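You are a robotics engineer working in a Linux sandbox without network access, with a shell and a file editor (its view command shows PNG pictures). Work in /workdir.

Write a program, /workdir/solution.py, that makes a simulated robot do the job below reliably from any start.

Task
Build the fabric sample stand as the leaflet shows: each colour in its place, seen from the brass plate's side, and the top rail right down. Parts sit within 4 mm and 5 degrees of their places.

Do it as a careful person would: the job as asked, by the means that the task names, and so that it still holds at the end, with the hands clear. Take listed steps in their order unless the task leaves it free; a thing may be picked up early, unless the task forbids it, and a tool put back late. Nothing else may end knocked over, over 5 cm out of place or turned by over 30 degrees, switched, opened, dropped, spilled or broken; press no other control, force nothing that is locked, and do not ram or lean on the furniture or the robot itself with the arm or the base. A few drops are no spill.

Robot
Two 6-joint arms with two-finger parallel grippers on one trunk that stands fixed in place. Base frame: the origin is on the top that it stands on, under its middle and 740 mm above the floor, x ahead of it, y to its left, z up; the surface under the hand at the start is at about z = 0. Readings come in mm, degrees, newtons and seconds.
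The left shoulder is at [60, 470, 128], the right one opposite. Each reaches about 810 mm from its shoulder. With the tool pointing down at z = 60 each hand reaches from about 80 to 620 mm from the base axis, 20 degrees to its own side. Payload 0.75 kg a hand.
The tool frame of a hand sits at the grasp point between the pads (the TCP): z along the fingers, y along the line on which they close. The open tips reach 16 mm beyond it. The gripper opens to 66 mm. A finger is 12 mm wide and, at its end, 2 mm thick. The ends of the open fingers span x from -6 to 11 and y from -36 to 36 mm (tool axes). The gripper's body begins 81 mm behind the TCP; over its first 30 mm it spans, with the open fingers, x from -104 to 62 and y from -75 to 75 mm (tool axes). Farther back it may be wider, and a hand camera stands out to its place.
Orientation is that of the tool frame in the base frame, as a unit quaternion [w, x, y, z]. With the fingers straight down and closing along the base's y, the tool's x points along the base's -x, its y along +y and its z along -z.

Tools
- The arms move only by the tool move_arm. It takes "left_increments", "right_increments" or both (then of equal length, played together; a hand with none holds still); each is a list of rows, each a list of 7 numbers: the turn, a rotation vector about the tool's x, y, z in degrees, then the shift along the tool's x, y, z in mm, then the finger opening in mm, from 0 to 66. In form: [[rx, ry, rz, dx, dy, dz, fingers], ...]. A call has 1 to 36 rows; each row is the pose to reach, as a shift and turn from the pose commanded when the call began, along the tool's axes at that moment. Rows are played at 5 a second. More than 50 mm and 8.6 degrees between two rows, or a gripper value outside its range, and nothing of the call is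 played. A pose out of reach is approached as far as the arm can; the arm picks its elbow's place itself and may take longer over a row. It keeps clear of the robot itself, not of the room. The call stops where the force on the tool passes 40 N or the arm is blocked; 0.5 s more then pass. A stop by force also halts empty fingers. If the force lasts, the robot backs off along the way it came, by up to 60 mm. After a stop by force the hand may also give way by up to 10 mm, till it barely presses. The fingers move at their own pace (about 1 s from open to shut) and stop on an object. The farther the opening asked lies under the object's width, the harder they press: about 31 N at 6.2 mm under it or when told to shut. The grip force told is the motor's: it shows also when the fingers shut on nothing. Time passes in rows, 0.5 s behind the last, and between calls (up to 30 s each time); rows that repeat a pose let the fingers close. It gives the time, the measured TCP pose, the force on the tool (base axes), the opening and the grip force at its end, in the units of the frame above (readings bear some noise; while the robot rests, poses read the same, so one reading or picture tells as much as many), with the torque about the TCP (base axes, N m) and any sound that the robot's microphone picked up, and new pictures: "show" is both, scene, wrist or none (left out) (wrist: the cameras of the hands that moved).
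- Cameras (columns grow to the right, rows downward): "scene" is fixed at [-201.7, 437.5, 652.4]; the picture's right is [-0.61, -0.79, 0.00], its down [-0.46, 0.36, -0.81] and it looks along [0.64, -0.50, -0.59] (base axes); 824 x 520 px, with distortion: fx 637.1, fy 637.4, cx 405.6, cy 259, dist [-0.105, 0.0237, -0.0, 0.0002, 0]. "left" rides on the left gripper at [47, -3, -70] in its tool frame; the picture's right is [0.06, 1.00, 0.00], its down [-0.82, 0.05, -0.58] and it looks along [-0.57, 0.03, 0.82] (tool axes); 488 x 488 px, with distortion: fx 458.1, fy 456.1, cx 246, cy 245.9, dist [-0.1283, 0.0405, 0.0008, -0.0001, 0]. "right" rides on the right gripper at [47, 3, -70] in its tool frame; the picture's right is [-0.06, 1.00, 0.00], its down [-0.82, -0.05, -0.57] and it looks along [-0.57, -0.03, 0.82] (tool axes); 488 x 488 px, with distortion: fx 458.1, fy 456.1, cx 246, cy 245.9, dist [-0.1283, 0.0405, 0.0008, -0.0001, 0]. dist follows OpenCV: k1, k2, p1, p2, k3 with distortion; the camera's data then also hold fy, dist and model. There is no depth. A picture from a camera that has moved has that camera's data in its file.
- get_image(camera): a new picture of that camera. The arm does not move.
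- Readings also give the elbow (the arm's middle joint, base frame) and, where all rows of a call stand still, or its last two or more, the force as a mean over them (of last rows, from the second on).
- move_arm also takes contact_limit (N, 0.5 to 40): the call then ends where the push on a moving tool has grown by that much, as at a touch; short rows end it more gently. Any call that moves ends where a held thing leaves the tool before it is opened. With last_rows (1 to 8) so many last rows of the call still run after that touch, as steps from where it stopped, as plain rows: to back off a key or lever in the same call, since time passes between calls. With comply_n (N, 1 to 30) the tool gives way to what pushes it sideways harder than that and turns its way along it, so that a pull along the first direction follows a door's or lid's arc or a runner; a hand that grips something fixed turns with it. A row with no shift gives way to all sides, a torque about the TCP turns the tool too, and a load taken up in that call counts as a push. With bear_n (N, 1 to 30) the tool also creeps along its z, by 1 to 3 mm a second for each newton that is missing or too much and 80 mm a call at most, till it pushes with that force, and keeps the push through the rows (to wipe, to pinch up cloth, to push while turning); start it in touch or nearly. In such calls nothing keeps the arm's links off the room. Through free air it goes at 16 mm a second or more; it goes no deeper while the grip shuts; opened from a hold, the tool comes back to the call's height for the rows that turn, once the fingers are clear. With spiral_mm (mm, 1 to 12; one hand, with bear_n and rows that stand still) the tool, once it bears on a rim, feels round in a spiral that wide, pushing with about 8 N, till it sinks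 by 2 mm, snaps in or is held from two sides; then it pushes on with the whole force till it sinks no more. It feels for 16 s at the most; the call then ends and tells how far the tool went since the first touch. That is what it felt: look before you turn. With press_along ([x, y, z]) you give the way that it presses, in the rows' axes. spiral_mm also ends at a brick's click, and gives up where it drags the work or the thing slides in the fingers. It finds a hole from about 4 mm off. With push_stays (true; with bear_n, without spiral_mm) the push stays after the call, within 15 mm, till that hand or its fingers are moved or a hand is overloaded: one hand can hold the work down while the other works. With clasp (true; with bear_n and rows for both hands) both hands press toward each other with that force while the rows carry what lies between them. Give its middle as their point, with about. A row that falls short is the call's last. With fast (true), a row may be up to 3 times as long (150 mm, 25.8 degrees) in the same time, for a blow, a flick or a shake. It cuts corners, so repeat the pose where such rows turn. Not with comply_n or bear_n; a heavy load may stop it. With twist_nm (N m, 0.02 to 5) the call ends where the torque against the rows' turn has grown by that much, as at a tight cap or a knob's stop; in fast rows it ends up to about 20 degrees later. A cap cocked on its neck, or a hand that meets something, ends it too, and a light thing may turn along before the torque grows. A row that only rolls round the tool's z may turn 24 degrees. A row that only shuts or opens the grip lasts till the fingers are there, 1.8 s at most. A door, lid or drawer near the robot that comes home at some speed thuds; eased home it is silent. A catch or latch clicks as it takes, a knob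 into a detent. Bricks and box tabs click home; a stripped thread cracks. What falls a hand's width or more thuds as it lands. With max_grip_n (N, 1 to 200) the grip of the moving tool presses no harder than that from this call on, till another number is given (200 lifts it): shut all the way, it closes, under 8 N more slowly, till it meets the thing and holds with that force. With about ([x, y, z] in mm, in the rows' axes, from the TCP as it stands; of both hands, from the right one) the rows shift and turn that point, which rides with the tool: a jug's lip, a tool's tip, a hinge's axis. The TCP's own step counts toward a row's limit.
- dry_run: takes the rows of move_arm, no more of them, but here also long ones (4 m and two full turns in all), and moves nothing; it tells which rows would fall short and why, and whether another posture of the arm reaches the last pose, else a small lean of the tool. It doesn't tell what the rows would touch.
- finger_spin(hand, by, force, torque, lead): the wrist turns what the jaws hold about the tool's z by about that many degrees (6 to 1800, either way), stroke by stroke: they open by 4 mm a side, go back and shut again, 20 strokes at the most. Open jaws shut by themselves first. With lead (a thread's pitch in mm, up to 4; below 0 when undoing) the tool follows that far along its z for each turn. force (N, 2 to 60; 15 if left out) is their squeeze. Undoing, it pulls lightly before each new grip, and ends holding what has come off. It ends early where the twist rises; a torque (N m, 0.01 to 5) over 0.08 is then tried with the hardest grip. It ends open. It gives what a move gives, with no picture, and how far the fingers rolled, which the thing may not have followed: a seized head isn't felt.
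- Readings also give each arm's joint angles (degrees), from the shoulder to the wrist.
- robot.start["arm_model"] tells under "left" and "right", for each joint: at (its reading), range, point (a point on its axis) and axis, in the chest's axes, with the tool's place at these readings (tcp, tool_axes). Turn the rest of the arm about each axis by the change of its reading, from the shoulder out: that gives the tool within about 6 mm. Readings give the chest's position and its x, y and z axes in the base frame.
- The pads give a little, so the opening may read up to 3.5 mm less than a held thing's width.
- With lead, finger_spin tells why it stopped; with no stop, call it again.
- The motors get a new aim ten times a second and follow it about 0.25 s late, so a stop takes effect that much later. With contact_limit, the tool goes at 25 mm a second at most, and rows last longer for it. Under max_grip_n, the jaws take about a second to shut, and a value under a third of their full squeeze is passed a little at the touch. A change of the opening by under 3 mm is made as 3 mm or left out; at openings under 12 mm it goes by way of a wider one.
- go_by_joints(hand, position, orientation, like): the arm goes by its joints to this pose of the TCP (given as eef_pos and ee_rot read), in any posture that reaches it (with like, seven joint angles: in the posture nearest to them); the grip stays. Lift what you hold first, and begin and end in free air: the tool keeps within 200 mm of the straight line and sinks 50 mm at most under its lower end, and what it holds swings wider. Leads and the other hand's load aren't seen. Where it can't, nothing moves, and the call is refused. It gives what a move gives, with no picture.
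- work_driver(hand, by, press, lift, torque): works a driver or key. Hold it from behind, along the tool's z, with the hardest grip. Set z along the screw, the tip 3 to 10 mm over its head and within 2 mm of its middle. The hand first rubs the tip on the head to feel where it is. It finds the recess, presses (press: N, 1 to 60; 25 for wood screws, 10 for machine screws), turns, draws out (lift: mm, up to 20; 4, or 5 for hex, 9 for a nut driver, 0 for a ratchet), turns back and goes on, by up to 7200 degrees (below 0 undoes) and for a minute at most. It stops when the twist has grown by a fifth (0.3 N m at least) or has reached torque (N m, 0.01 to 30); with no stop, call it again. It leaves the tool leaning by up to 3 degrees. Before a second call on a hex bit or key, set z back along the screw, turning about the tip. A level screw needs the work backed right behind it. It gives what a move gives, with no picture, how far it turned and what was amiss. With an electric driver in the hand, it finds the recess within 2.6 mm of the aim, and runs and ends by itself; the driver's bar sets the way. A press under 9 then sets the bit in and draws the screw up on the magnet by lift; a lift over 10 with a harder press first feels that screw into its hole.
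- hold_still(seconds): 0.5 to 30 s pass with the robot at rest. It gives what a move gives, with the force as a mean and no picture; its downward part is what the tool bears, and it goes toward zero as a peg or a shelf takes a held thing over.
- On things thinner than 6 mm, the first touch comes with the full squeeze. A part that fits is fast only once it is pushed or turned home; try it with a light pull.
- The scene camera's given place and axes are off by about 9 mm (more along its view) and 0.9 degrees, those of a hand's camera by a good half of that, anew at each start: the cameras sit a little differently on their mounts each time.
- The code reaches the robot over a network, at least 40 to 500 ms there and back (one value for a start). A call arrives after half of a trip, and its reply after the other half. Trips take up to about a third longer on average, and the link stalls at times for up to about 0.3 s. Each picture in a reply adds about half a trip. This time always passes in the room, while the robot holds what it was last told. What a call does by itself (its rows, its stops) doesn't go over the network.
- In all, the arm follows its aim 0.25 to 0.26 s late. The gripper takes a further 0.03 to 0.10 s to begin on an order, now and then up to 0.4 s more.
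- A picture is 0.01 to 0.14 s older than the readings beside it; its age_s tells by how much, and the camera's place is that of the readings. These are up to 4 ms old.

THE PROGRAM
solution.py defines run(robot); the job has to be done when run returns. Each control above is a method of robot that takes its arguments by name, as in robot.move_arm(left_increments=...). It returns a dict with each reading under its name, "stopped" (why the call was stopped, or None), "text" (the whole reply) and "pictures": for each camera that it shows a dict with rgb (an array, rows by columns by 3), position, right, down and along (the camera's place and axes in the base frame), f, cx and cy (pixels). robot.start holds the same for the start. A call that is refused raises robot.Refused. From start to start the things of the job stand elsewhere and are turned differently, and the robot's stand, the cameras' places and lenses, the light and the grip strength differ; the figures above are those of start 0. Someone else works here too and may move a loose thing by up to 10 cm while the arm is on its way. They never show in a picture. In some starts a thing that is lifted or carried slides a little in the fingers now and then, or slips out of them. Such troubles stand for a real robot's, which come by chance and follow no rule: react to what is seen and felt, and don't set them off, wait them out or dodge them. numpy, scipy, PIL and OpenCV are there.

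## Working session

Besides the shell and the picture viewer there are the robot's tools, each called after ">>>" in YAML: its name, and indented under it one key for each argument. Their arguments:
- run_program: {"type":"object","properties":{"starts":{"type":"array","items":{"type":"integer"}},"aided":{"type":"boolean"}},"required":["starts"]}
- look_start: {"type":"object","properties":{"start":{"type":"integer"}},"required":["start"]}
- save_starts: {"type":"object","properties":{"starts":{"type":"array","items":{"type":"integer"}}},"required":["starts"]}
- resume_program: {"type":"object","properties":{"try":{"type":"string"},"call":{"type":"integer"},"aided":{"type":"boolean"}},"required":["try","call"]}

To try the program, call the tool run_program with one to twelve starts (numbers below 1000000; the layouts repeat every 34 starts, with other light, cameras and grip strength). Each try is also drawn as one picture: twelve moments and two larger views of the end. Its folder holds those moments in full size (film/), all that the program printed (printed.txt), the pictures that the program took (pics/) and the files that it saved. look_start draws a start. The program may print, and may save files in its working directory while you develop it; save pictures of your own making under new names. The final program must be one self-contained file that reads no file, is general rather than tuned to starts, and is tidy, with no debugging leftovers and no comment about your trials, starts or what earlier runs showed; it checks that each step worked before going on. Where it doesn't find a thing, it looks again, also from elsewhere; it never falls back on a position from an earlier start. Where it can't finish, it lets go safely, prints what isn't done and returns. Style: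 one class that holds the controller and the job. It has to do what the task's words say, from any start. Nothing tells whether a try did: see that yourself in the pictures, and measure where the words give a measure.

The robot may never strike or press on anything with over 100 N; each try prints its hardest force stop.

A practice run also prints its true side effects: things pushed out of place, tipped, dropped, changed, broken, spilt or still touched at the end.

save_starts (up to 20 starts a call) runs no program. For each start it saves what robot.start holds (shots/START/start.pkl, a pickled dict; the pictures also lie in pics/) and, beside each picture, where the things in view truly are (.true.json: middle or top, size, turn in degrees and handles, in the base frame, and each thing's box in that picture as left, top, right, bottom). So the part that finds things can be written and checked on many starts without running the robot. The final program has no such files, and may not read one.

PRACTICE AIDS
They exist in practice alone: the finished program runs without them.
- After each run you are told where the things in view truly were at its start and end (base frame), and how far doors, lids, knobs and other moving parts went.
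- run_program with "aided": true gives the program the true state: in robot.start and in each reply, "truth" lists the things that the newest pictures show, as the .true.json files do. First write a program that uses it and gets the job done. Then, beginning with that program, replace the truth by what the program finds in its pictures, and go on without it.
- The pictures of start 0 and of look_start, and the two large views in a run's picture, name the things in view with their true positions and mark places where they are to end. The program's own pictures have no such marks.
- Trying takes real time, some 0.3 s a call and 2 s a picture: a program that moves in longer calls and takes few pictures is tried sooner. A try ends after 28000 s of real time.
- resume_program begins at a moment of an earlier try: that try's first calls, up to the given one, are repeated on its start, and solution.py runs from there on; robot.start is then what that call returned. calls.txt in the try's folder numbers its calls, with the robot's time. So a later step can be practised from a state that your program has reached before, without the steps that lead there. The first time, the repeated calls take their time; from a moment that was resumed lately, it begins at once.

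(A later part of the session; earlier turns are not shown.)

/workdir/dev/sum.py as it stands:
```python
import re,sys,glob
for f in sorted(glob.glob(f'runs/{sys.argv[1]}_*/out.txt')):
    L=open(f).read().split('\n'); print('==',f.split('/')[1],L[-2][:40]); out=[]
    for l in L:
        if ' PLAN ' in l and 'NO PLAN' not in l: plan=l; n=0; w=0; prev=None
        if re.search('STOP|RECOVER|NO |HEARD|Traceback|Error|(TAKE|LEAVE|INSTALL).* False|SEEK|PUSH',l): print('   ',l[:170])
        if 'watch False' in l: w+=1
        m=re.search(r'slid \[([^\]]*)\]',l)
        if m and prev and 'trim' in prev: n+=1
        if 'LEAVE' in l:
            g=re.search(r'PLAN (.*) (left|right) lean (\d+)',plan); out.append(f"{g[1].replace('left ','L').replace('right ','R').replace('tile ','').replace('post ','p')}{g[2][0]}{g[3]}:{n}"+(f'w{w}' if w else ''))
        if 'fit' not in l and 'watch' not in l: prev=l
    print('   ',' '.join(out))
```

>>> run_program:
  starts: [4,5,7,10,11,12,13,14]
  aided: true

```text
start 4: the program ran to its end; ended at 949 s after 400 calls; force stops 0; side effects: none; picture: runs/019_start4/film.png
truly, at the start (base frame, mm): grooved post middle [550.0, 263.0, 81.0], turned -98.0 degrees; grooved post middle [543.0, 215.0, 81.0], turned -98.0 degrees; grooved post middle [537.0, 168.0, 81.0], turned -98.0 degrees; grooved post middle [530.0, 120.0, 81.0], turned -98.0 degrees; grooved post middle [524.0, 73.0, 81.0], turned -98.0 degrees; fabric tile middle [265.0, -335.0, 34.0], turned -97.0 degrees; fabric tile middle [328.0, 158.0, 34.0], turned -113.0 degrees; fabric tile middle [240.0, 196.0, 34.0], turned -113.0 degrees; fabric tile middle [360.0, -346.0, 34.0], turned -97.0 degrees; fabric tile middle [372.0, 139.0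, 34.0], turned -113.0 degrees; fabric tile middle [313.0, -341.0, 34.0], turned -97.0 degrees; fabric tile middle [217.0, -330.0, 34.0], turned -97.0 degrees; fabric tile middle [284.0, 177.0, 34.0], turned -113.0 degrees; top rail middle [466.0, -249.0, 10.0], turned -91.0 degrees; sample stand base middle [335.0, -100.0, 17.0], turned -90.0 degrees; tile holder middle [306.0, 168.0, 10.0], turned -113.0 degrees
truly, at the end (base frame, mm): grooved post middle [335.0, -236.0, 85.0], turned -90.0 degrees; grooved post middle [335.0, -168.0, 85.0], turned -90.0 degrees; grooved post middle [335.0, -100.0, 85.0], turned -90.0 degrees; grooved post middle [335.0, -32.0, 85.0], turned -90.0 degrees; grooved post middle [335.0, 36.0, 85.0], turned -90.0 degrees; fabric tile middle [335.0, 3.0, 62.0], turned -90.0 degrees; fabric tile middle [335.0, -66.0, 62.0], turned -90.0 degrees; fabric tile middle [334.0, -134.0, 62.0], turned -90.0 degrees; fabric tile middle [361.0, -346.0, 34.0], turned -97.0 degrees; fabric tile middle [372.0, 139.0, 34.0], turned -113.0 degrees; fabric tile middle [313.0, -341.0, 34.0], turned -97.0 degrees; fabric tile middle [284.0, 177.0, 34.0], turned -113.0 degrees; top rail middle [466.0, -249.0, 10.0], turned -91.0 degrees; tile holder middle [289.0, -338.0, 10.0], turned -97.0 degrees; model vase middle [313.0, 472.0, 19.0], turned -90.0 degrees; model lampshade middle [308.0, 533.0, 14.0], turned -90.0 degrees
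Not fitted: the red tile, the black tile, the blue tile, the white tile, the green tile, the pink tile, the rail

start 5: the program ran to its end; ended at 1436 s after 617 calls; force stops 0; side effects: none; picture: runs/019_start5/film.png
truly, at the start (base frame, mm): grooved post middle [475.0, 321.0, 81.0], turned -85.0 degrees; grooved post middle [479.0, 274.0, 81.0], turned -85.0 degrees; grooved post middle [483.0, 226.0, 81.0], turned -85.0 degrees; grooved post middle [487.0, 178.0, 81.0], turned -85.0 degrees; grooved post middle [491.0, 130.0, 81.0], turned -85.0 degrees; fabric tile middle [233.0, -319.0, 34.0], turned -114.0 degrees; fabric tile middle [255.0, 218.0, 34.0], turned -116.0 degrees; fabric tile middle [169.0, 260.0, 34.0], turned -116.0 degrees; fabric tile middle [320.0, -358.0, 34.0], turned -114.0 degrees; fabric tile middle [298.0, 197.0, 34.0], turned -116.0 degrees; fabric tile middle [277.0, -338.0, 34.0], turned -114.0 degrees; fabric tile middle [189.0, -299.0, 34.0], turned -114.0 degrees; fabric tile middle [212.0, 239.0, 34.0], turned -116.0 degrees; top rail middle [478.0, -161.0, 10.0], turned -90.0 degrees; model vase middle [313.0, 522.0, 19.0], turned -90.0 degrees; tile holder middle [255.0, -329.0, 10.0], turned -114.0 degrees
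truly, at the end (base frame, mm): grooved post middle [335.0, -186.0, 85.0], turned -90.0 degrees; grooved post middle [335.0, -118.0, 85.0], turned -90.0 degrees; grooved post middle [335.0, -50.0, 85.0], turned -90.0 degrees; grooved post middle [335.0, 18.0, 85.0], turned -90.0 degrees; grooved post middle [335.0, 86.0, 85.0], turned -90.0 degrees; fabric tile middle [335.0, 53.0, 62.0], turned -90.0 degrees; fabric tile middle [335.0, -16.0, 62.0], turned -90.0 degrees; fabric tile middle [335.0, -84.0, 62.0], turned -89.0 degrees; fabric tile middle [335.0, -151.0, 62.0], turned -90.0 degrees; fabric tile middle [336.0, 53.0, 119.0], turned -90.0 degrees; fabric tile middle [335.0, -16.0, 119.0], turned -90.0 degrees; fabric tile middle [335.0, -84.0, 119.0], turned -89.0 degrees; fabric tile middle [336.0, -151.0, 119.0], turned -90.0 degrees; top rail middle [336.0, -49.0, 159.0], turned -90.0 degrees; tile holder middle [252.0, -328.0, 10.0], turned -115.0 degrees; tile holder middle [234.0, 229.0, 10.0], turned -116.0 degrees
The stand is built.

start 7: the program ran to its end; ended at 717 s after 276 calls; force stops 0; side effects: stand post is still touched; picture: runs/019_start7/film.png
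truly, at the start (base frame, mm): grooved post middle [480.0, 360.0, 81.0], turned -84.0 degrees; grooved post middle [485.0, 312.0, 81.0], turned -84.0 degrees; grooved post middle [489.0, 265.0, 81.0], turned -84.0 degrees; grooved post middle [494.0, 217.0, 81.0], turned -84.0 degrees; grooved post middle [499.0, 169.0, 81.0], turned -84.0 degrees; fabric tile middle [262.0, -359.0, 34.0], turned -89.0 degrees; fabric tile middle [288.0, 186.0, 34.0], turned -88.0 degrees; fabric tile middle [192.0, 183.0, 34.0], turned -88.0 degrees; fabric tile middle [358.0, -357.0, 34.0], turned -89.0 degrees; fabric tile middle [336.0, 188.0, 34.0], turned -88.0 degrees; fabric tile middle [310.0, -358.0, 34.0], turned -89.0 degrees; fabric tile middle [214.0, -359.0, 34.0], turned -89.0 degrees; fabric tile middle [240.0, 185.0, 34.0], turned -88.0 degrees; top rail middle [460.0, -322.0, 10.0], turned -87.0 degrees; tile holder middle [286.0, -358.0, 10.0], turned -89.0 degrees; model vase middle [313.0, 522.0, 19.0], turned -90.0 degrees
truly, at the end (base frame, mm): grooved post middle [335.0, -186.0, 85.0], turned -91.0 degrees; grooved post middle [335.0, -118.0, 85.0], turned -91.0 degrees; grooved post middle [335.0, -50.0, 85.0], turned -91.0 degrees; grooved post middle [239.0, 383.0, 237.0], turned -20.0 degrees; grooved post middle [498.0, 169.0, 81.0], turned -84.0 degrees; fabric tile middle [262.0, -359.0, 34.0], turned -89.0 degrees; fabric tile middle [288.0, 186.0, 34.0], turned -88.0 degrees; fabric tile middle [192.0, 183.0, 34.0], turned -88.0 degrees; fabric tile middle [358.0, -357.0, 34.0], turned -89.0 degrees; fabric tile middle [336.0, 188.0, 34.0], turned -88.0 degrees; fabric tile middle [310.0, -358.0, 34.0], turned -89.0 degrees; fabric tile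 middle [214.0, -359.0, 34.0], turned -89.0 degrees; fabric tile middle [240.0, 185.0, 34.0], turned -88.0 degrees; top rail middle [460.0, -322.0, 10.0], turned -87.0 degrees; tile holder middle [286.0, -358.0, 10.0], turned -89.0 degrees; tile holder middle [264.0, 186.0, 10.0], turned -88.0 degrees
Not fitted: post 4, post 5, the yellow tile, the teal tile, the red tile, the black tile, the blue tile, the white tile, the green tile, the pink tile, the rail

start 10: the program ran to its end; ended at 1512 s after 528 calls; force stops 0; side effects: none; picture: runs/019_start10/film.png
truly, at the start (base frame, mm): grooved post middle [553.0, 253.0, 81.0], turned -108.0 degrees; grooved post middle [538.0, 207.0, 81.0], turned -108.0 degrees; grooved post middle [523.0, 161.0, 81.0], turned -108.0 degrees; grooved post middle [508.0, 116.0, 81.0], turned -108.0 degrees; grooved post middle [493.0, 70.0, 81.0], turned -108.0 degrees; fabric tile middle [200.0, -365.0, 34.0], turned -95.0 degrees; fabric tile middle [292.0, 160.0, 34.0], turned -87.0 degrees; fabric tile middle [196.0, 155.0, 34.0], turned -87.0 degrees; fabric tile middle [296.0, -373.0, 34.0], turned -95.0 degrees; fabric tile middle [340.0, 162.0, 34.0], turned -87.0 degrees; fabric tile middle [248.0, -369.0, 34.0], turned -95.0 degrees; fabric tile middle [152.0, -360.0, 34.0], turned -95.0 degrees; fabric tile middle [244.0, 157.0, 34.0], turned -87.0 degrees; top rail middle [433.0, -305.0, 10.0], turned -88.0 degrees; tile holder middle [268.0, 158.0, 10.0], turned -87.0 degrees; model vase middle [313.0, 472.0, 19.0], turned -90.0 degrees
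truly, at the end (base frame, mm): grooved post middle [335.0, -236.0, 85.0], turned -90.0 degrees; grooved post middle [335.0, -168.0, 85.0], turned -90.0 degrees; grooved post middle [335.0, -100.0, 85.0], turned -90.0 degrees; grooved post middle [335.0, -32.0, 85.0], turned -90.0 degrees; grooved post middle [335.0, 36.0, 85.0], turned -90.0 degrees; fabric tile middle [335.0, 3.0, 62.0], turned -90.0 degrees; fabric tile middle [335.0, -65.0, 62.0], turned -90.0 degrees; fabric tile middle [335.0, -134.0, 62.0], turned -90.0 degrees; fabric tile middle [335.0, -202.0, 62.0], turned -90.0 degrees; fabric tile middle [335.0, 3.0, 119.0], turned -90.0 degrees; fabric tile middle [335.0, -65.0, 119.0], turned -90.0 degrees; fabric tile middle [335.0, -134.0, 119.0], turned -89.0 degrees; fabric tile middle [335.0, -202.0, 119.0], turned -90.0 degrees; top rail middle [335.0, -99.0, 159.0], turned -90.0 degrees; tile holder middle [223.0, -367.0, 10.0], turned -95.0 degrees; model vase middle [313.0, 472.0, 19.0], turned -90.0 degrees
The stand is built.

start 11: the program ran to its end; ended at 699 s after 313 calls; force stops 0; side effects: stand post is still touched; picture: runs/019_start11/film.png
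truly, at the start (base frame, mm): grooved post middle [501.0, 315.0, 81.0], turned -70.0 degrees; grooved post middle [518.0, 270.0, 81.0], turned -70.0 degrees; grooved post middle [534.0, 225.0, 81.0], turned -70.0 degrees; grooved post middle [551.0, 180.0, 81.0], turned -70.0 degrees; grooved post middle [568.0, 135.0, 81.0], turned -70.0 degrees; fabric tile middle [311.0, -348.0, 34.0], turned -66.0 degrees; fabric tile middle [266.0, 221.0, 34.0], turned -119.0 degrees; fabric tile middle [182.0, 267.0, 34.0], turned -119.0 degrees; fabric tile middle [399.0, -309.0, 34.0], turned -66.0 degrees; fabric tile middle [308.0, 198.0, 34.0], turned -119.0 degrees; fabric tile middle [355.0, -328.0, 34.0], turned -66.0 degrees; fabric tile middle [267.0, -367.0, 34.0], turned -66.0 degrees; fabric tile middle [224.0, 244.0, 34.0], turned -119.0 degrees; top rail middle [483.0, -236.0, 10.0], turned -91.0 degrees; tile holder middle [333.0, -338.0, 10.0], turned -66.0 degrees; model vase middle [313.0, 522.0, 19.0], turned -90.0 degrees
truly, at the end (base frame, mm): grooved post middle [335.0, -186.0, 85.0], turned -90.0 degrees; grooved post middle [335.0, -118.0, 85.0], turned -91.0 degrees; grooved post middle [212.0, 393.0, 243.0], turned -20.0 degrees; grooved post middle [550.0, 180.0, 81.0], turned -69.0 degrees; grooved post middle [567.0, 135.0, 81.0], turned -69.0 degrees; fabric tile middle [311.0, -348.0, 34.0], turned -66.0 degrees; fabric tile middle [266.0, 221.0, 34.0], turned -119.0 degrees; fabric tile middle [182.0, 267.0, 34.0], turned -119.0 degrees; fabric tile middle [399.0, -309.0, 34.0], turned -66.0 degrees; fabric tile middle [308.0, 198.0, 34.0], turned -119.0 degrees; fabric tile middle [355.0, -328.0, 34.0], turned -66.0 degrees; fabric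 tile middle [267.0, -367.0, 34.0], turned -66.0 degrees; fabric tile middle [224.0, 244.0, 34.0], turned -119.0 degrees; top rail middle [483.0, -236.0, 10.0], turned -91.0 degrees; tile holder middle [333.0, -338.0, 10.0], turned -66.0 degrees; model vase middle [313.0, 522.0, 19.0], turned -90.0 degrees
Not fitted: post 3, post 4, post 5, the yellow tile, the teal tile, the red tile, the black tile, the blue tile, the white tile, the green tile, the pink tile, the rail

start 12: the program ran to its end; ended at 1517 s after 602 calls; force stops 0; side effects: none; picture: runs/019_start12/film.png
truly, at the start (base frame, mm): grooved post middle [509.0, 314.0, 81.0], turned -90.0 degrees; grooved post middle [509.0, 266.0, 81.0], turned -90.0 degrees; grooved post middle [510.0, 218.0, 81.0], turned -90.0 degrees; grooved post middle [510.0, 170.0, 81.0], turned -90.0 degrees; grooved post middle [510.0, 122.0, 81.0], turned -90.0 degrees; fabric tile middle [213.0, -347.0, 34.0], turned -95.0 degrees; fabric tile middle [300.0, 248.0, 34.0], turned -100.0 degrees; fabric tile middle [205.0, 265.0, 34.0], turned -100.0 degrees; fabric tile middle [347.0, 239.0, 34.0], turned -100.0 degrees; fabric tile middle [165.0, -342.0, 34.0], turned -95.0 degrees; fabric tile middle [252.0, 256.0, 34.0], turned -100.0 degrees; top rail middle [451.0, -236.0, 10.0], turned -100.0 degrees; tile holder middle [237.0, -349.0, 10.0], turned -95.0 degrees; tile holder middle [276.0, 252.0, 10.0], turned -100.0 degrees; model vase middle [313.0, 522.0, 19.0], turned -90.0 degrees; model drawer middle [390.0, 513.0, 10.0], turned -90.0 degrees
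truly, at the end (base frame, mm): grooved post middle [335.0, -186.0, 85.0], turned -90.0 degrees; grooved post middle [335.0, -118.0, 85.0], turned -90.0 degrees; grooved post middle [335.0, -50.0, 85.0], turned -90.0 degrees; grooved post middle [335.0, 18.0, 85.0], turned -90.0 degrees; grooved post middle [335.0, 86.0, 85.0], turned -90.0 degrees; fabric tile middle [336.0, 52.0, 62.0], turned -90.0 degrees; fabric tile middle [335.0, -16.0, 62.0], turned -90.0 degrees; fabric tile middle [335.0, -83.0, 62.0], turned -90.0 degrees; fabric tile middle [335.0, -152.0, 62.0], turned -90.0 degrees; fabric tile middle [335.0, 52.0, 119.0], turned -90.0 degrees; fabric tile middle [336.0, -15.0, 119.0], turned -90.0 degrees; fabric tile middle [335.0, -83.0, 119.0], turned -90.0 degrees; fabric tile middle [335.0, -151.0, 119.0], turned -90.0 degrees; top rail middle [335.0, -49.0, 159.0], turned -90.0 degrees; tile holder middle [236.0, -349.0, 10.0], turned -95.0 degrees; tile holder middle [275.0, 252.0, 10.0], turned -101.0 degrees
The stand is built.

start 13: the program ran to its end; ended at 1406 s after 575 calls; force stops 0; side effects: none; picture: runs/019_start13/film.png
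truly, at the start (base frame, mm): grooved post middle [570.0, 358.0, 81.0], turned -117.0 degrees; grooved post middle [548.0, 315.0, 81.0], turned -117.0 degrees; grooved post middle [526.0, 273.0, 81.0], turned -117.0 degrees; grooved post middle [504.0, 230.0, 81.0], turned -117.0 degrees; grooved post middle [482.0, 187.0, 81.0], turned -117.0 degrees; fabric tile middle [178.0, -268.0, 34.0], turned -80.0 degrees; fabric tile middle [247.0, 250.0, 34.0], turned -84.0 degrees; fabric tile middle [273.0, -252.0, 34.0], turned -80.0 degrees; fabric tile middle [294.0, 255.0, 34.0], turned -84.0 degrees; fabric tile middle [225.0, -260.0, 34.0], turned -80.0 degrees; fabric tile middle [131.0, -276.0, 34.0], turned -80.0 degrees; fabric tile middle [199.0, 245.0, 34.0], turned -84.0 degrees; top rail middle [452.0, -145.0, 10.0], turned -80.0 degrees; model drawer middle [390.0, 563.0, 10.0], turned -90.0 degrees; model vase middle [313.0, 572.0, 19.0], turned -90.0 degrees; post holder middle [526.0, 273.0, 14.0], turned -117.0 degrees
truly, at the end (base frame, mm): grooved post middle [335.0, -136.0, 85.0], turned -91.0 degrees; grooved post middle [335.0, -68.0, 85.0], turned -90.0 degrees; grooved post middle [335.0, 0.0, 85.0], turned -90.0 degrees; grooved post middle [335.0, 68.0, 85.0], turned -90.0 degrees; grooved post middle [335.0, 136.0, 85.0], turned -90.0 degrees; fabric tile middle [336.0, 102.0, 62.0], turned -90.0 degrees; fabric tile middle [335.0, 34.0, 62.0], turned -90.0 degrees; fabric tile middle [335.0, -34.0, 62.0], turned -90.0 degrees; fabric tile middle [335.0, -101.0, 62.0], turned -90.0 degrees; fabric tile middle [335.0, 102.0, 119.0], turned -90.0 degrees; fabric tile middle [335.0, 35.0, 119.0], turned -90.0 degrees; fabric tile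 middle [335.0, -33.0, 119.0], turned -90.0 degrees; fabric tile middle [335.0, -101.0, 119.0], turned -90.0 degrees; top rail middle [335.0, 1.0, 159.0], turned -90.0 degrees; tile holder middle [210.0, -263.0, 10.0], turned -80.0 degrees; tile holder middle [223.0, 247.0, 10.0], turned -84.0 degrees
The stand is built.

start 14: the program ran to its end; ended at 1317 s after 551 calls; force stops 0; side effects: none; picture: runs/019_start14/film.png
truly, at the start (base frame, mm): grooved post middle [481.0, 351.0, 81.0], turned -86.0 degrees; grooved post middle [484.0, 303.0, 81.0], turned -86.0 degrees; grooved post middle [487.0, 256.0, 81.0], turned -86.0 degrees; grooved post middle [490.0, 208.0, 81.0], turned -86.0 degrees; grooved post middle [493.0, 160.0, 81.0], turned -86.0 degrees; fabric tile middle [241.0, -283.0, 34.0], turned -87.0 degrees; fabric tile middle [347.0, 204.0, 34.0], turned -96.0 degrees; fabric tile middle [252.0, 214.0, 34.0], turned -96.0 degrees; fabric tile middle [337.0, -278.0, 34.0], turned -87.0 degrees; fabric tile middle [395.0, 198.0, 34.0], turned -96.0 degrees; fabric tile middle [289.0, -280.0, 34.0], turned -87.0 degrees; fabric tile middle [194.0, -286.0, 34.0], turned -87.0 degrees; fabric tile middle [299.0, 209.0, 34.0], turned -96.0 degrees; top rail middle [464.0, -265.0, 10.0], turned -83.0 degrees; tile holder middle [265.0, -282.0, 10.0], turned -87.0 degrees; tile holder middle [323.0, 206.0, 10.0], turned -96.0 degrees
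truly, at the end (base frame, mm): grooved post middle [335.0, -185.0, 85.0], turned -90.0 degrees; grooved post middle [335.0, -118.0, 85.0], turned -90.0 degrees; grooved post middle [335.0, -50.0, 85.0], turned -90.0 degrees; grooved post middle [335.0, 18.0, 85.0], turned -90.0 degrees; grooved post middle [335.0, 86.0, 85.0], turned -90.0 degrees; fabric tile middle [335.0, 52.0, 62.0], turned -90.0 degrees; fabric tile middle [335.0, -16.0, 62.0], turned -91.0 degrees; fabric tile middle [335.0, -84.0, 62.0], turned -90.0 degrees; fabric tile middle [335.0, -151.0, 62.0], turned -90.0 degrees; fabric tile middle [335.0, 52.0, 119.0], turned -90.0 degrees; fabric tile middle [335.0, -16.0, 119.0], turned -90.0 degrees; fabric tile middle [335.0, -83.0, 119.0], turned -89.0 degrees; fabric tile middle [336.0, -151.0, 119.0], turned -90.0 degrees; top rail middle [335.0, -48.0, 159.0], turned -90.0 degrees; tile holder middle [264.0, -282.0, 10.0], turned -87.0 degrees; model vase middle [313.0, 522.0, 19.0], turned -90.0 degrees
The stand is built.
```

```bash
cd /workdir; python3 dev/sum.py 019
```

```text
== 019_start10 [526 t1499 c73] MARK rail
    p4l60:2 p4r15:1 p3l60:1 p2l45:1 p1l35:2 p0l35:1 R1r30:1 L2l40:1 L0r30:1 R3r0:1 L3l30:1 R2r10:1 R0r0:1 L1r40:1 railr0:1
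== 019_start11 [311 t687 c45] MARK post 2
    [311 t687 c45] LEAVE post 2 False [-2.3  0.1 39.1  0.2  0.5  0. ] est [338.7 -54.5 123.4] [ 0.3  0.5 -1. ] true ([333.0, -49.0, 124.0], -92.0, 2)
    [311 t687 c45] RECOVER post 2
    [311 t687 c45] RECOVERED post 2 False
    [311 t687 c45] INSTALL post 2 False
    p4l60:1 p3l45:6 p2l35:7
== 019_start12 [600 t1505 c79] MARK rail
    p4l60:4 p3l45:5 p2l35:1 p1l25:1 p0l35:1 R1r40:1 L2l30:1 L0l40:1 R3r0:1 L3l10:1 R2r20:1w1 R0r10:1 L1l0:1 L1r0:1 railr10:1
== 019_start13 [573 t1393 c85] MARK rail
    p4l45:1 p4r15:1 p3l35:6 p2l35:1 p1l35:1 p0l15:1 R1r40:1 L2l20:1 L0l20:1 R3r0:1 L3l10:1 R2r30:1 R0r20:1 L1l40:1 railr20:2
== 019_start14 [549 t1305 c80] MARK rail
    p4l60:1 p3l45:1 p2l35:2 p1l15:2 p0l25:2 R1r40:1 L2l30:1 L0l40:1 R3r0:1 L3l10:1 R2r20:1 R0r10:1 L1l0:1 L1r0:1 railr10:1
== 019_start4 [398 t946 c56] MARK left tile 0
    [390 t912 c55] LEAVE left tile 0 False [-0.1 -0.  -1.2  0.  -0.1 -0. ] est [ 337.9 -134.6   61.2] [-0.  -0.1 -0.2] true ([334.0, -134.0, 62.0], -90.0, 0)
    [390 t912 c55] RECOVER left tile 0
    [398 t946 c56] RECOVERED left tile 0 False
    [398 t946 c56] INSTALL left tile 0 False
    p4l60:3 p4r15:1 p3l60:3 p2l45:1 p1l35:1 p0l45:1 R1r30:1 L2r40:1 L0r40:1
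== 019_start5 [615 t1424 c83] MARK rail
    p4l60:1 p3l45:5 p2l35:6 p1l25:1 p0l25:1 R1r40:1 L2l30:1 L0l40:1 R3r0:1 L3l10:1 R2r20:1 R0r10:1 L1l0:1 L1r0:1 railr10:1
== 019_start7 [274 t705 c47] MARK post 1
    [274 t705 c47] LEAVE post 1 False [-0.2  1.7 39.5  0.3 -0.  -0.1] est [338.5  20.7 124.3] [ 0.3  0.2 -0. ] true ([337.0, 21.0, 123.0], -91.0, 2)
    [274 t705 c47] RECOVER post 1
    [274 t705 c47] RECOVERED post 1 False
    [274 t705 c47] INSTALL post 1 False
    p4l60:1 p3l45:1 p2l35:1 p1l15:7
```

```bash
cd /workdir; sed -n '/PLAN post 2/,$p' runs/019_start11/out.txt | grep -v " fit " | cut -c1-210 | head -60;  sed -n '/PLAN post 1/,$p' runs/019_start7/out.txt | grep -v " fit " | cut -c1-210 | head -40
```

```text
[202 t476 c31] PLAN post 2 left lean 35 [0.  0.8] to [340. -54.  11.   0.  -0.  -1.] fall 0.0
[206 t486 c31]   trim 0 [1.2 1.4 1.6] [ 0.2 -0.7  0.2]
[208 t490 c31]   trim 1 [-0.3  0.1  1.2] [-0.2  0.1  0.2]
[210 t495 c31] TAKE post 2 True 20.9 [ 0.   0.4 -2.   0.2  0.  -0. ]
[213 t504 c32]   watch True hd 15 rel [ 1.1 -0.9 46.5 -0.  -0.3  1. ] slip [ 0.7 -0.6  2.  -0.3 -0.3  0.7] est [341.1 -55.1 130.7] [ 0.1 -0.3  0. ] true ([335.0, -51.0, 130.0], -90.0, 0)
[215 t508 c32]   slid [ 0.1 -1.9 27.3 -0.   0.   0.1] [2.0, -3.3, 6.1] 20.9
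[220 t514 c32]   trim 5 [-1.1  0.7 -0.6 -1.1  0.7 -0.5] [0.3 0.4 0.1]
[221 t515 c33]   watch True hd 15 rel [-1.6  1.  25.9  0.4  0.5  0.1] slip [ 0.9  0.8 -0.  -0.3 -0.3  0.7] est [339.4 -53.6 110.2] [ 0.5  0.5 -0.9] true ([333.0, -49.0, 110.0], -91.0, 1)
[223 t522 c33]   watch True hd 58 rel [-2.9  0.9 25.3  0.5  0.5  0. ] slip [ 0.9  0.8 -0.1 -0.3 -0.3  0.7] est [338.2 -53.8 109.5] [ 0.6  0.5 -1. ] true ([333.0, -50.0, 109.0], -91.0, 1)
[224 t524 c33]   trim 1 [ 0.2  0.1 -0.8  0.3  0.1 -0.7] [ 0.2 -0.1 -0.2]
[225 t525 c33]   watch True hd 58 rel [ 0.6  0.2 26.6  0.3 -0.1 -0.3] slip [ 0.9  1.  -0.2 -0.2 -0.3  0.6] est [340.9 -54.3 110.9] [ 0.4 -0.1 -1.3] true ([335.0, -50.0, 111.0], -91.0, 0)
[225 t525 c33]   trim 0 [ 0.5  0.2 -0.4  0.6  0.2 -0.3] [ 0.3 -0.1 -0.3]
[226 t527 c33]   slid [ 1.9 -2.1 22.2 -0.7 -0.3  0.2] [10.8, -16.1, 3.6] 20.9
[227 t529 c33]   slid [-0.3  0.5 42.5 -0.1 -0.   0. ] [-1.2, 2.1, -8.7] 20.9
[229 t532 c34]   watch True hd 58 rel [-0.2  0.5 45.8  0.1 -0.2 -0.1] slip [ 1.   1.3 -0.   0.1 -0.3  0.5] est [340.1 -53.8 130.1] [ 0.2 -0.2 -1.1] true ([335.0, -49.0, 130.0], -91.0, 0)
[231 t535 c34]   slid [ 1.3 -0.8 29.  -0.1 -0.3 -0.2] [1.8, -2.9, 4.7] 20.9
[232 t536 c34]   trim 1 [-0.2  0.5 -1.1 -0.2  0.5 -1. ] [0.2 0.1 0.1]
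[233 t537 c34]   watch True hd 58 rel [-0.4  0.9 25.3  0.2  0.2  0. ] slip [ 0.9  1.6  0.1  0.1 -0.3  0.5] est [340.3 -53.6 109.5] [ 0.3  0.2 -1. ] true ([335.0, -49.0, 109.0], -91.0, 0)
[235 t546 c35]   watch True hd 8 rel [-0.9  1.7 23.   0.3  0.4  0.3] slip [ 1.   1.4  0.1  0.  -0.3  0.6] est [340.2 -52.8 107.2] [ 0.4  0.4 -0.8] true ([335.0, -48.0, 107.0], -91.0, 1)
[237 t549 c35]   trim 2 [-0.4  0.  -0.9 -0.5  0.  -0.9] [-0.   0.1  0.2]
[238 t550 c35]   watch True hd 8 rel [-0.5 -0.1 26.9 -0.1  0.1  0.4] slip [ 1.   1.5  0.2  0.  -0.3  0.7] est [340.1 -54.2 111.2] [-0.   0.1 -0.7] true ([335.0, -50.0, 111.0], -91.0, 0)
[238 t550 c35]   trim 0 [-0.4 -0.1 -0.1 -0.5 -0.1 -0.1] [-0.1  0.1  0.4]
[239 t552 c35]   slid [ 1.6 -2.5 21.8 -0.7 -0.2  0.3] [0.5, -0.6, 8.8] 20.9
[240 t555 c35]   slid [-1.   1.  41.5  0.1 -0.1 -0.3] [0.8, -1.7, -7.4] 20.9
[242 t559 c36]   watch True hd 16 rel [ 1.2  3.6 44.   1.5 -1.  -0.4] slip [ 2.5  4.8  0.3  1.7 -1.   0.7] est [340.4 -52.6 128.2] [ 1.6 -1.  -1.4] true ([334.0, -48.0, 128.0], -91.0, 1)
[244 t562 c37]   slid [ 2.1 -1.7 31.8 -0.4 -0.6 -0.2] [13.2, -17.4, 3.5] 20.9
[245 t564 c37]   trim 1 [-0.5  0.1  0.2 -0.4  0.1  0.3] [ 0.   0.  -0.1]
[246 t564 c37]   watch True hd 16 rel [-0.5 -0.1 26.8  0.   0.1 -0.2] slip [ 0.9  4.3 -0.7  1.4 -0.3  0.8] est [340.  -54.3 111. ] [ 0.1  0.1 -1.2] true ([334.0, -50.0, 111.0], -91.0, 0)
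[248 t570 c37]   watch True hd 50 rel [-1.6  0.4 25.6  0.2  0.3 -0.4] slip [ 0.8  4.4 -0.7  1.4 -0.2  0.6] est [339.2 -54.  109.8] [ 0.3  0.3 -1.4] true ([333.0, -50.0, 110.0], -91.0, 0)
[250 t573 c37]   trim 2 [ 0.7 -0.4  0.9  0.7 -0.4  0.8] [-0.3  0.   0. ]
[251 t574 c38]   watch True hd 50 rel [ 0.8 -0.1 28.1 -0.2  0.  -0. ] slip [ 0.8  4.5 -0.6  1.5 -0.2  0.5] est [341.3 -54.1 112.4] [-0.1  0.  -1.1] true ([336.0, -50.0, 112.0], -91.0, 0)
[254 t579 c38]   trim 3 [ 0.1  0.1 -0.4  0.1  0.1 -0.4] [-0.1 -0.   0.2]
[255 t581 c38]   slid [ 1.4 -2.7 21.3 -0.6 -0.3  0.2] [3.7, -3.0, 9.4] 20.9
[256 t584 c38]   slid [-1.8  1.3 41.6  0.2  0.2 -0.3] [-2.9, 0.7, -8.3] 20.9
[258 t586 c38]   watch True hd 50 rel [-1.   4.  43.1  1.3  0.1 -0.6] slip [ 0.7  7.4 -0.4  2.7 -0.2  0.3] est [339.6 -51.9 127.4] [ 1.4  0.1 -1.6] true ([334.0, -48.0, 127.0], -91.0, 1)
[260 t590 c38]   slid [-0.5 -1.1 29.4 -0.2 -0.1 -0.2] [11.6, -17.6, 2.3] 20.9
[261 t591 c38]   trim 1 [ 0.1  0.5 -2.3  0.1  0.5 -2.2] [ 0.2  0.  -0.1]
[262 t592 c39]   watch True hd 50 rel [ 0.2  0.3 24.6  0.1  0.1 -0. ] slip [ 0.9  7.1  0.7  2.8 -0.3  0.3] est [340.7 -54.1 108.9] [ 0.2  0.1 -1. ] true ([335.0, -50.0, 109.0], -91.0, 0)
[264 t599 c40]   watch True hd 9 rel [ 1.   0.1 24.3  0.2  0.   0.1] slip [ 1.   7.   0.7  2.8 -0.3  0.4] est [341.4 -54.3 108.6] [ 0.3 -0.  -0.9] true ([336.0, -50.0, 108.0], -91.0, 0)
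[266 t602 c40]   trim 2 [-0.2 -0.   1.2 -0.2 -0.   1.2] [-0.1  0.2  0.1]
[267 t603 c41]   watch True hd 9 rel [ 0.1 -0.4 28.7 -0.2  0.1  0.2] slip [ 1.   6.8  0.7  2.7 -0.3  0.5] est [340.7 -54.3 113. ] [-0.1  0.1 -0.8] true ([335.0, -50.0, 113.0], -91.0, 1)
[267 t603 c41]   trim 0 [ 0.1 -0.4  1.8  0.  -0.4  1.7] [-0.2  0.1  0.2]
[268 t606 c41]   slid [ 1.4 -3.6 21.4 -0.7 -0.3  0.2] [6.9, -7.2, 11.0] 20.9
[269 t609 c41]   slid [-1.1  1.4 38.7  0.3  0.   0.1] [0.3, 0.6, -8.5] 20.9
[271 t612 c41]   watch True hd 25 rel [ 0.7  3.9 41.3  1.7 -0.6 -0.4] slip [ 1.9 10.   1.2  4.2 -0.7  0.1] est [340.4 -52.5 125.5] [ 1.8 -0.6 -1.5] true ([334.0, -48.0, 125.0], -91.0, 1)
[273 t615 c41]   slid [ 1.2 -1.4 28.3 -0.1 -0.5 -0.2] [11.5, -18.0, 1.6] 20.9
[276 t619 c41]   trim 3 [ 0.3 -0.1 -0.5  0.3 -0.1 -0.6] [-0.   0.1  0. ]
[277 t620 c41]   watch True hd 25 rel [ 0.6 -1.  26.2 -0.3 -0.  -0.1] slip [ 1.2  9.6  0.7  4.  -0.4  0. ] est [341.  -54.9 110.4] [-0.2 -0.  -1.1] true ([335.0, -50.0, 110.0], -90.0, 1)
[279 t627 c42]   watch True hd 59 rel [ 0.2 -0.5 24.7 -0.2  0.3  0.1] slip [ 1.1  9.7  0.6  4.1 -0.4  0. ] est [341.  -54.5 109. ] [-0.1  0.3 -1. ] true ([335.0, -50.0, 109.0], -90.0, 1)
[279 t627 c42]   trim 0 [ 0.2 -0.6 -2.3  0.2 -0.6 -2.3] [-0.2  0.3  0.1]
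[280 t629 c42]   slid [ 1.8 -3.3 21.2 -0.9 -0.   0.3] [7.1, -7.7, 10.4] 20.9
[281 t632 c42]   slid [-2.1  1.8 37.6  0.3  0.1 -0.3] [0.8, -1.1, -8.4] 20.9
[283 t635 c42]   watch True hd 58 rel [-1.6  3.8 39.7  1.5 -0.   0. ] slip [ 1.1 12.5  1.1  5.4 -0.4  0.3] est [338.8 -52.3 124. ] [ 1.6 -0.  -1. ] true ([333.0, -48.0, 124.0], -91.0, 1)
[285 t638 c42]   slid [ 1.3 -0.4 28.1 -0.  -0.4  0.1] [2.4, -3.4, 5.4] 20.9
[286 t639 c42]   trim 1 [-0.5  0.5 -0.4 -0.5  0.5 -0.4] [ 0.1 -0.1 -0. ]
[287 t640 c43]   watch True hd 58 rel [-0.7  0.8 26.3  0.1 -0.  -0.1] slip [ 1.1 12.5  0.9  5.3 -0.4  0.3] est [339.7 -53.6 110.6] [ 0.2 -0.  -1.1] true ([334.0, -49.0, 111.0], -91.0, 0)
[289 t648 c44]   watch True hd 18 rel [-1.   1.4 24.6  0.3  0.1 -0.1] slip [ 1.2 12.4  0.9  5.3 -0.4  0.3] est [339.6 -53.2 108.9] [ 0.4  0.1 -1.1] true ([334.0, -49.0, 109.0], -91.0, 0)
[294 t655 c44]   trim 5 [0.5 0.7 0.3 0.6 0.7 0.4] [ 0.1 -0.2 -0.3]
[295 t655 c44]   watch True hd 18 rel [ 0.4  0.5 27.2  0.1 -0.3 -0.3] slip [ 1.2 12.3  0.8  5.3 -0.4  0.3] est [340.5 -53.8 111.5] [ 0.2 -0.3 -1.4] true ([335.0, -49.0, 111.0], -91.0, 0)
[295 t655 c44]   trim 0 [0.4 0.5 0.2 0.5 0.5 0.2] [ 0.1 -0.3 -0.3]
[141 t421 c28] PLAN post 1 left lean 15 [0. 1.] to [339.  20.  12.   0.   0.   0.] fall 0.0
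[146 t435 c29]   trim 1 [ 0.5 -0.4  1.4] [ 0.  -0.1 -0.1]
[147 t438 c29]   trim 0 [0.5 0.2 1.3] [-0.1 -0.4  0.1]
[149 t443 c29] TAKE post 1 True 20.7 [ 0.   1.8 -0.9  0.4 -0.  -0. ]
[152 t455 c30]   watch True hd 40 rel [ 1.9 -0.1 45.   0.5 -0.2  0.5] slip [ 0.9  0.3  0.4  0.3 -0.4  0.3] est [340.6  18.7 129.8] [ 0.5 -0.   0.7] true ([337.0, 17.0, 129.0], -90.0, 1)
[154 t459 c31]   slid [-0.2 -2.8 30.  -0.5  0.1  0.2] [15.5, -18.5, 4.7] 20.7
[159 t468 c31]   trim 5 [ 0.  -0.8  0.4  0.  -0.8  0.4] [-0.   0.2 -0.1]
[160 t470 c31]   watch True hd 40 rel [-0.3 -1.1 26.9  0.   0.3 -0.1] slip [-0.4  0.4  0.1  0.1  0.1  0.3] est [338.9  18.4 111.6] [0.  0.5 0. ] true ([335.0, 17.0, 111.0], -91.0, 1)
[162 t474 c31]   watch True hd 58 rel [-1.7 -1.1 26.3  0.2  0.3 -0.1] slip [-0.5  0.5  0.1  0.1  0.1  0.3] est [337.6  18.1 111. ] [0.2 0.5 0.1] true ([335.0, 17.0, 110.0], -91.0, 1)
[167 t484 c31]   trim 5 [-0.4 -0.3 -0.9 -0.3 -0.3 -0.8] [ 0.4  0.3 -0.2]
[168 t485 c31]   watch True hd 58 rel [-0.6 -0.4 27.   0.4  0.1 -0.2] slip [-0.5  0.9 -0.1  0.3  0.1  0.3] est [338.5  18.5 111.7] [ 0.5  0.4 -0.1] true ([336.0, 17.0, 111.0], -91.0, 1)
[168 t485 c31]   trim 0 [-0.5 -0.4 -0.1 -0.5 -0.4  0. ] [ 0.4  0.1 -0.2]
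[169 t488 c31]   slid [ 0.8 -1.7 22.  -0.7 -0.4  0.2] [11.6, -16.1, 7.0] 20.7
[170 t490 c31]   slid [-0.5  0.7 39.4 -0.1  0.   0.1] [-11.5, 16.5, -8.4] 20.7
[172 t493 c32]   watch True hd 58 rel [-0.7  0.8 40.  -0.1  0.3  0.1] slip [-1.   1.1  0.1  0.3  0.4  0.3] est [338.6  20.3 124.8] [-0.1  0.5  0.2] true ([336.0, 19.0, 124.0], -91.0, 1)
[174 t497 c32]   slid [ 0.5 -0.8 28.9 -0.2 -0.2  0. ] [12.4, -16.4, 2.8] 20.7
[177 t502 c32]   trim 3 [ 0.2  0.7 -0.1  0.3  0.7 -0.1] [-0.2  0.  -0.1]
[178 t503 c32]   watch True hd 58 rel [ 0.2  0.3 27.5 -0.4  0.   0. ] slip [-0.5  1.6  0.2  0.7  0.1  0.1] est [339.2  20.2 112.3] [-0.4  0.2  0.1] true ([337.0, 19.0, 111.0], -91.0, 1)
[180 t512 c33]   watch True hd 18 rel [ 1.4 -1.2 31.1 -0.9 -0.2  0.1] slip [-0.5  1.3  0.3  0.6  0.1  0.1] est [340.1  19.3 115.9] [-0.9 -0.   0.2] true ([338.0, 19.0, 115.0], -91.0, 1)
[182 t516 c33]   trim 2 [ 0.6 -0.4  0.8  0.5 -0.4  0.7] [-0.5 -0.1  0.1]
[183 t517 c33]   watch True hd 18 rel [ 0.5 -0.2 27.6 -0.4 -0.2  0.1] slip [-0.5  1.3  0.4  0.6  0.1  0.1] est [339.2  19.7 112.3] [-0.4  0.1  0.3] true ([337.0, 19.0, 111.0], -91.0, 1)
[183 t517 c33]   trim 0 [ 0.6 -0.2  0.6  0.6 -0.2  0.5] [-0.4 -0.2  0.1]
[184 t520 c33]   slid [ 1.  -5.9 21.8 -1.1 -0.2  0.2] [8.9, -11.2, 17.1] 20.7
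[185 t523 c34]   slid [ 1.   1.7 40.9  0.1 -0.2  0.2] [1.5, -1.6, -7.7] 20.7
[187 t529 c35]   watch True hd 26 rel [ 2.3  7.2 45.4  2.7 -0.6  0. ] slip [ 0.4  6.8  0.4  3.3 -0.2  0.1] est [340.5  23.1 130.1] [ 2.8 -0.3  0.1] true ([337.0, 22.0, 129.0], -90.0, 2)
[189 t533 c35]   slid [ 0.8 -1.2 28.2 -0.1 -0.2  0.1] [13.7, -19.9, 4.4] 20.7
[192 t538 c35]   trim 3 [-0.1  0.5 -0.2 -0.1  0.5 -0.1] [ 0.2  0.  -0. ]
[193 t540 c35]   watch True hd 27 rel [-0.3  0.2 27.2  0.1  0.   0. ] slip [-1.   6.6  0.5  3.2  0.3  0.1] est [338.6  19.5 112. ] [0.1 0.2 0.1] true ([335.0, 19.0, 111.0], -91.0, 1)
[195 t545 c36]   watch True hd 50 rel [-0.8 -0.3 29.6 -0.  -0.3  0.1] slip [-0.9  6.8  0.4  3.2  0.3  0.1] est [337.7  19.1 114.4] [ 0.  -0.1  0.2] true ([336.0, 18.0, 113.0], -91.0, 1)
[199 t552 c36]   trim 4 [-0.2 -0.8  0.4 -0.3 -0.8  0.4] [-0.2 -0.   0.1]
[200 t553 c36]   watch True hd 50 rel [-0.3 -0.7 27.6 -0.2 -0.1  0.2] slip [-0.9  7.   0.3  3.3  0.3  0.2] est [338.5  19.  112.4] [-0.2  0.1  0.3] true ([337.0, 18.0, 112.0], -90.0, 1)
[200 t553 c36]   trim 0 [-0.1 -0.7  0.7 -0.2 -0.7  0.6] [-0.2 -0.1  0.2]
[201 t556 c36]   slid [ 1.2 -4.2 22.1 -0.8 -0.3  0.3] [5.0, -6.6, 12.5] 20.7
[202 t559 c36]   slid [ 0.9  2.3 40.5  0.2 -0.2  0.1] [0.9, 0.0, -9.1] 20.7
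[204 t562 c36]   watch True hd 50 rel [ 0.6  4.4 42.4  1.1  0.1  0. ] slip [-1.9  9.8  0.4  4.4  0.7  0.1] est [339.7  22.3 127.2] [1.1 0.4 0.2] true ([338.0, 21.0, 126.0], -91.0, 1)
[206 t566 c37]   slid [ 1.  -1.1 29.2 -0.1 -0.1  0. ] [12.8, -19.3, 3.8] 20.7
[207 t568 c37]   trim 1 [ 0.1  0.6 -1.1  0.   0.6 -1. ] [ 0.3 -0.   0.1]
[208 t569 c37]   watch True hd 50 rel [-0.4  0.3 25.9  0.2 -0.   0.3] slip [-1.1  9.6  1.2  4.7  0.4 -0. ] est [338.5  19.3 110.7] [0.2 0.2 0.4] true ([337.0, 19.0, 110.0], -90.0, 1)
[210 t575 c38]   watch True hd 33 rel [-1.2  0.5 24.4  0.5  0.1  0.3] slip [-1.1  9.5  1.3  4.7  0.4  0. ] est [337.8  19.2 109.2] [0.5 0.3 0.4] true ([336.0, 19.0, 108.0], -90.0, 1)
[213 t581 c38]   trim 3 [ 0.3  0.1 -0.5  0.4  0.1 -0.4] [ 0.1 -0.1 -0.1]
```

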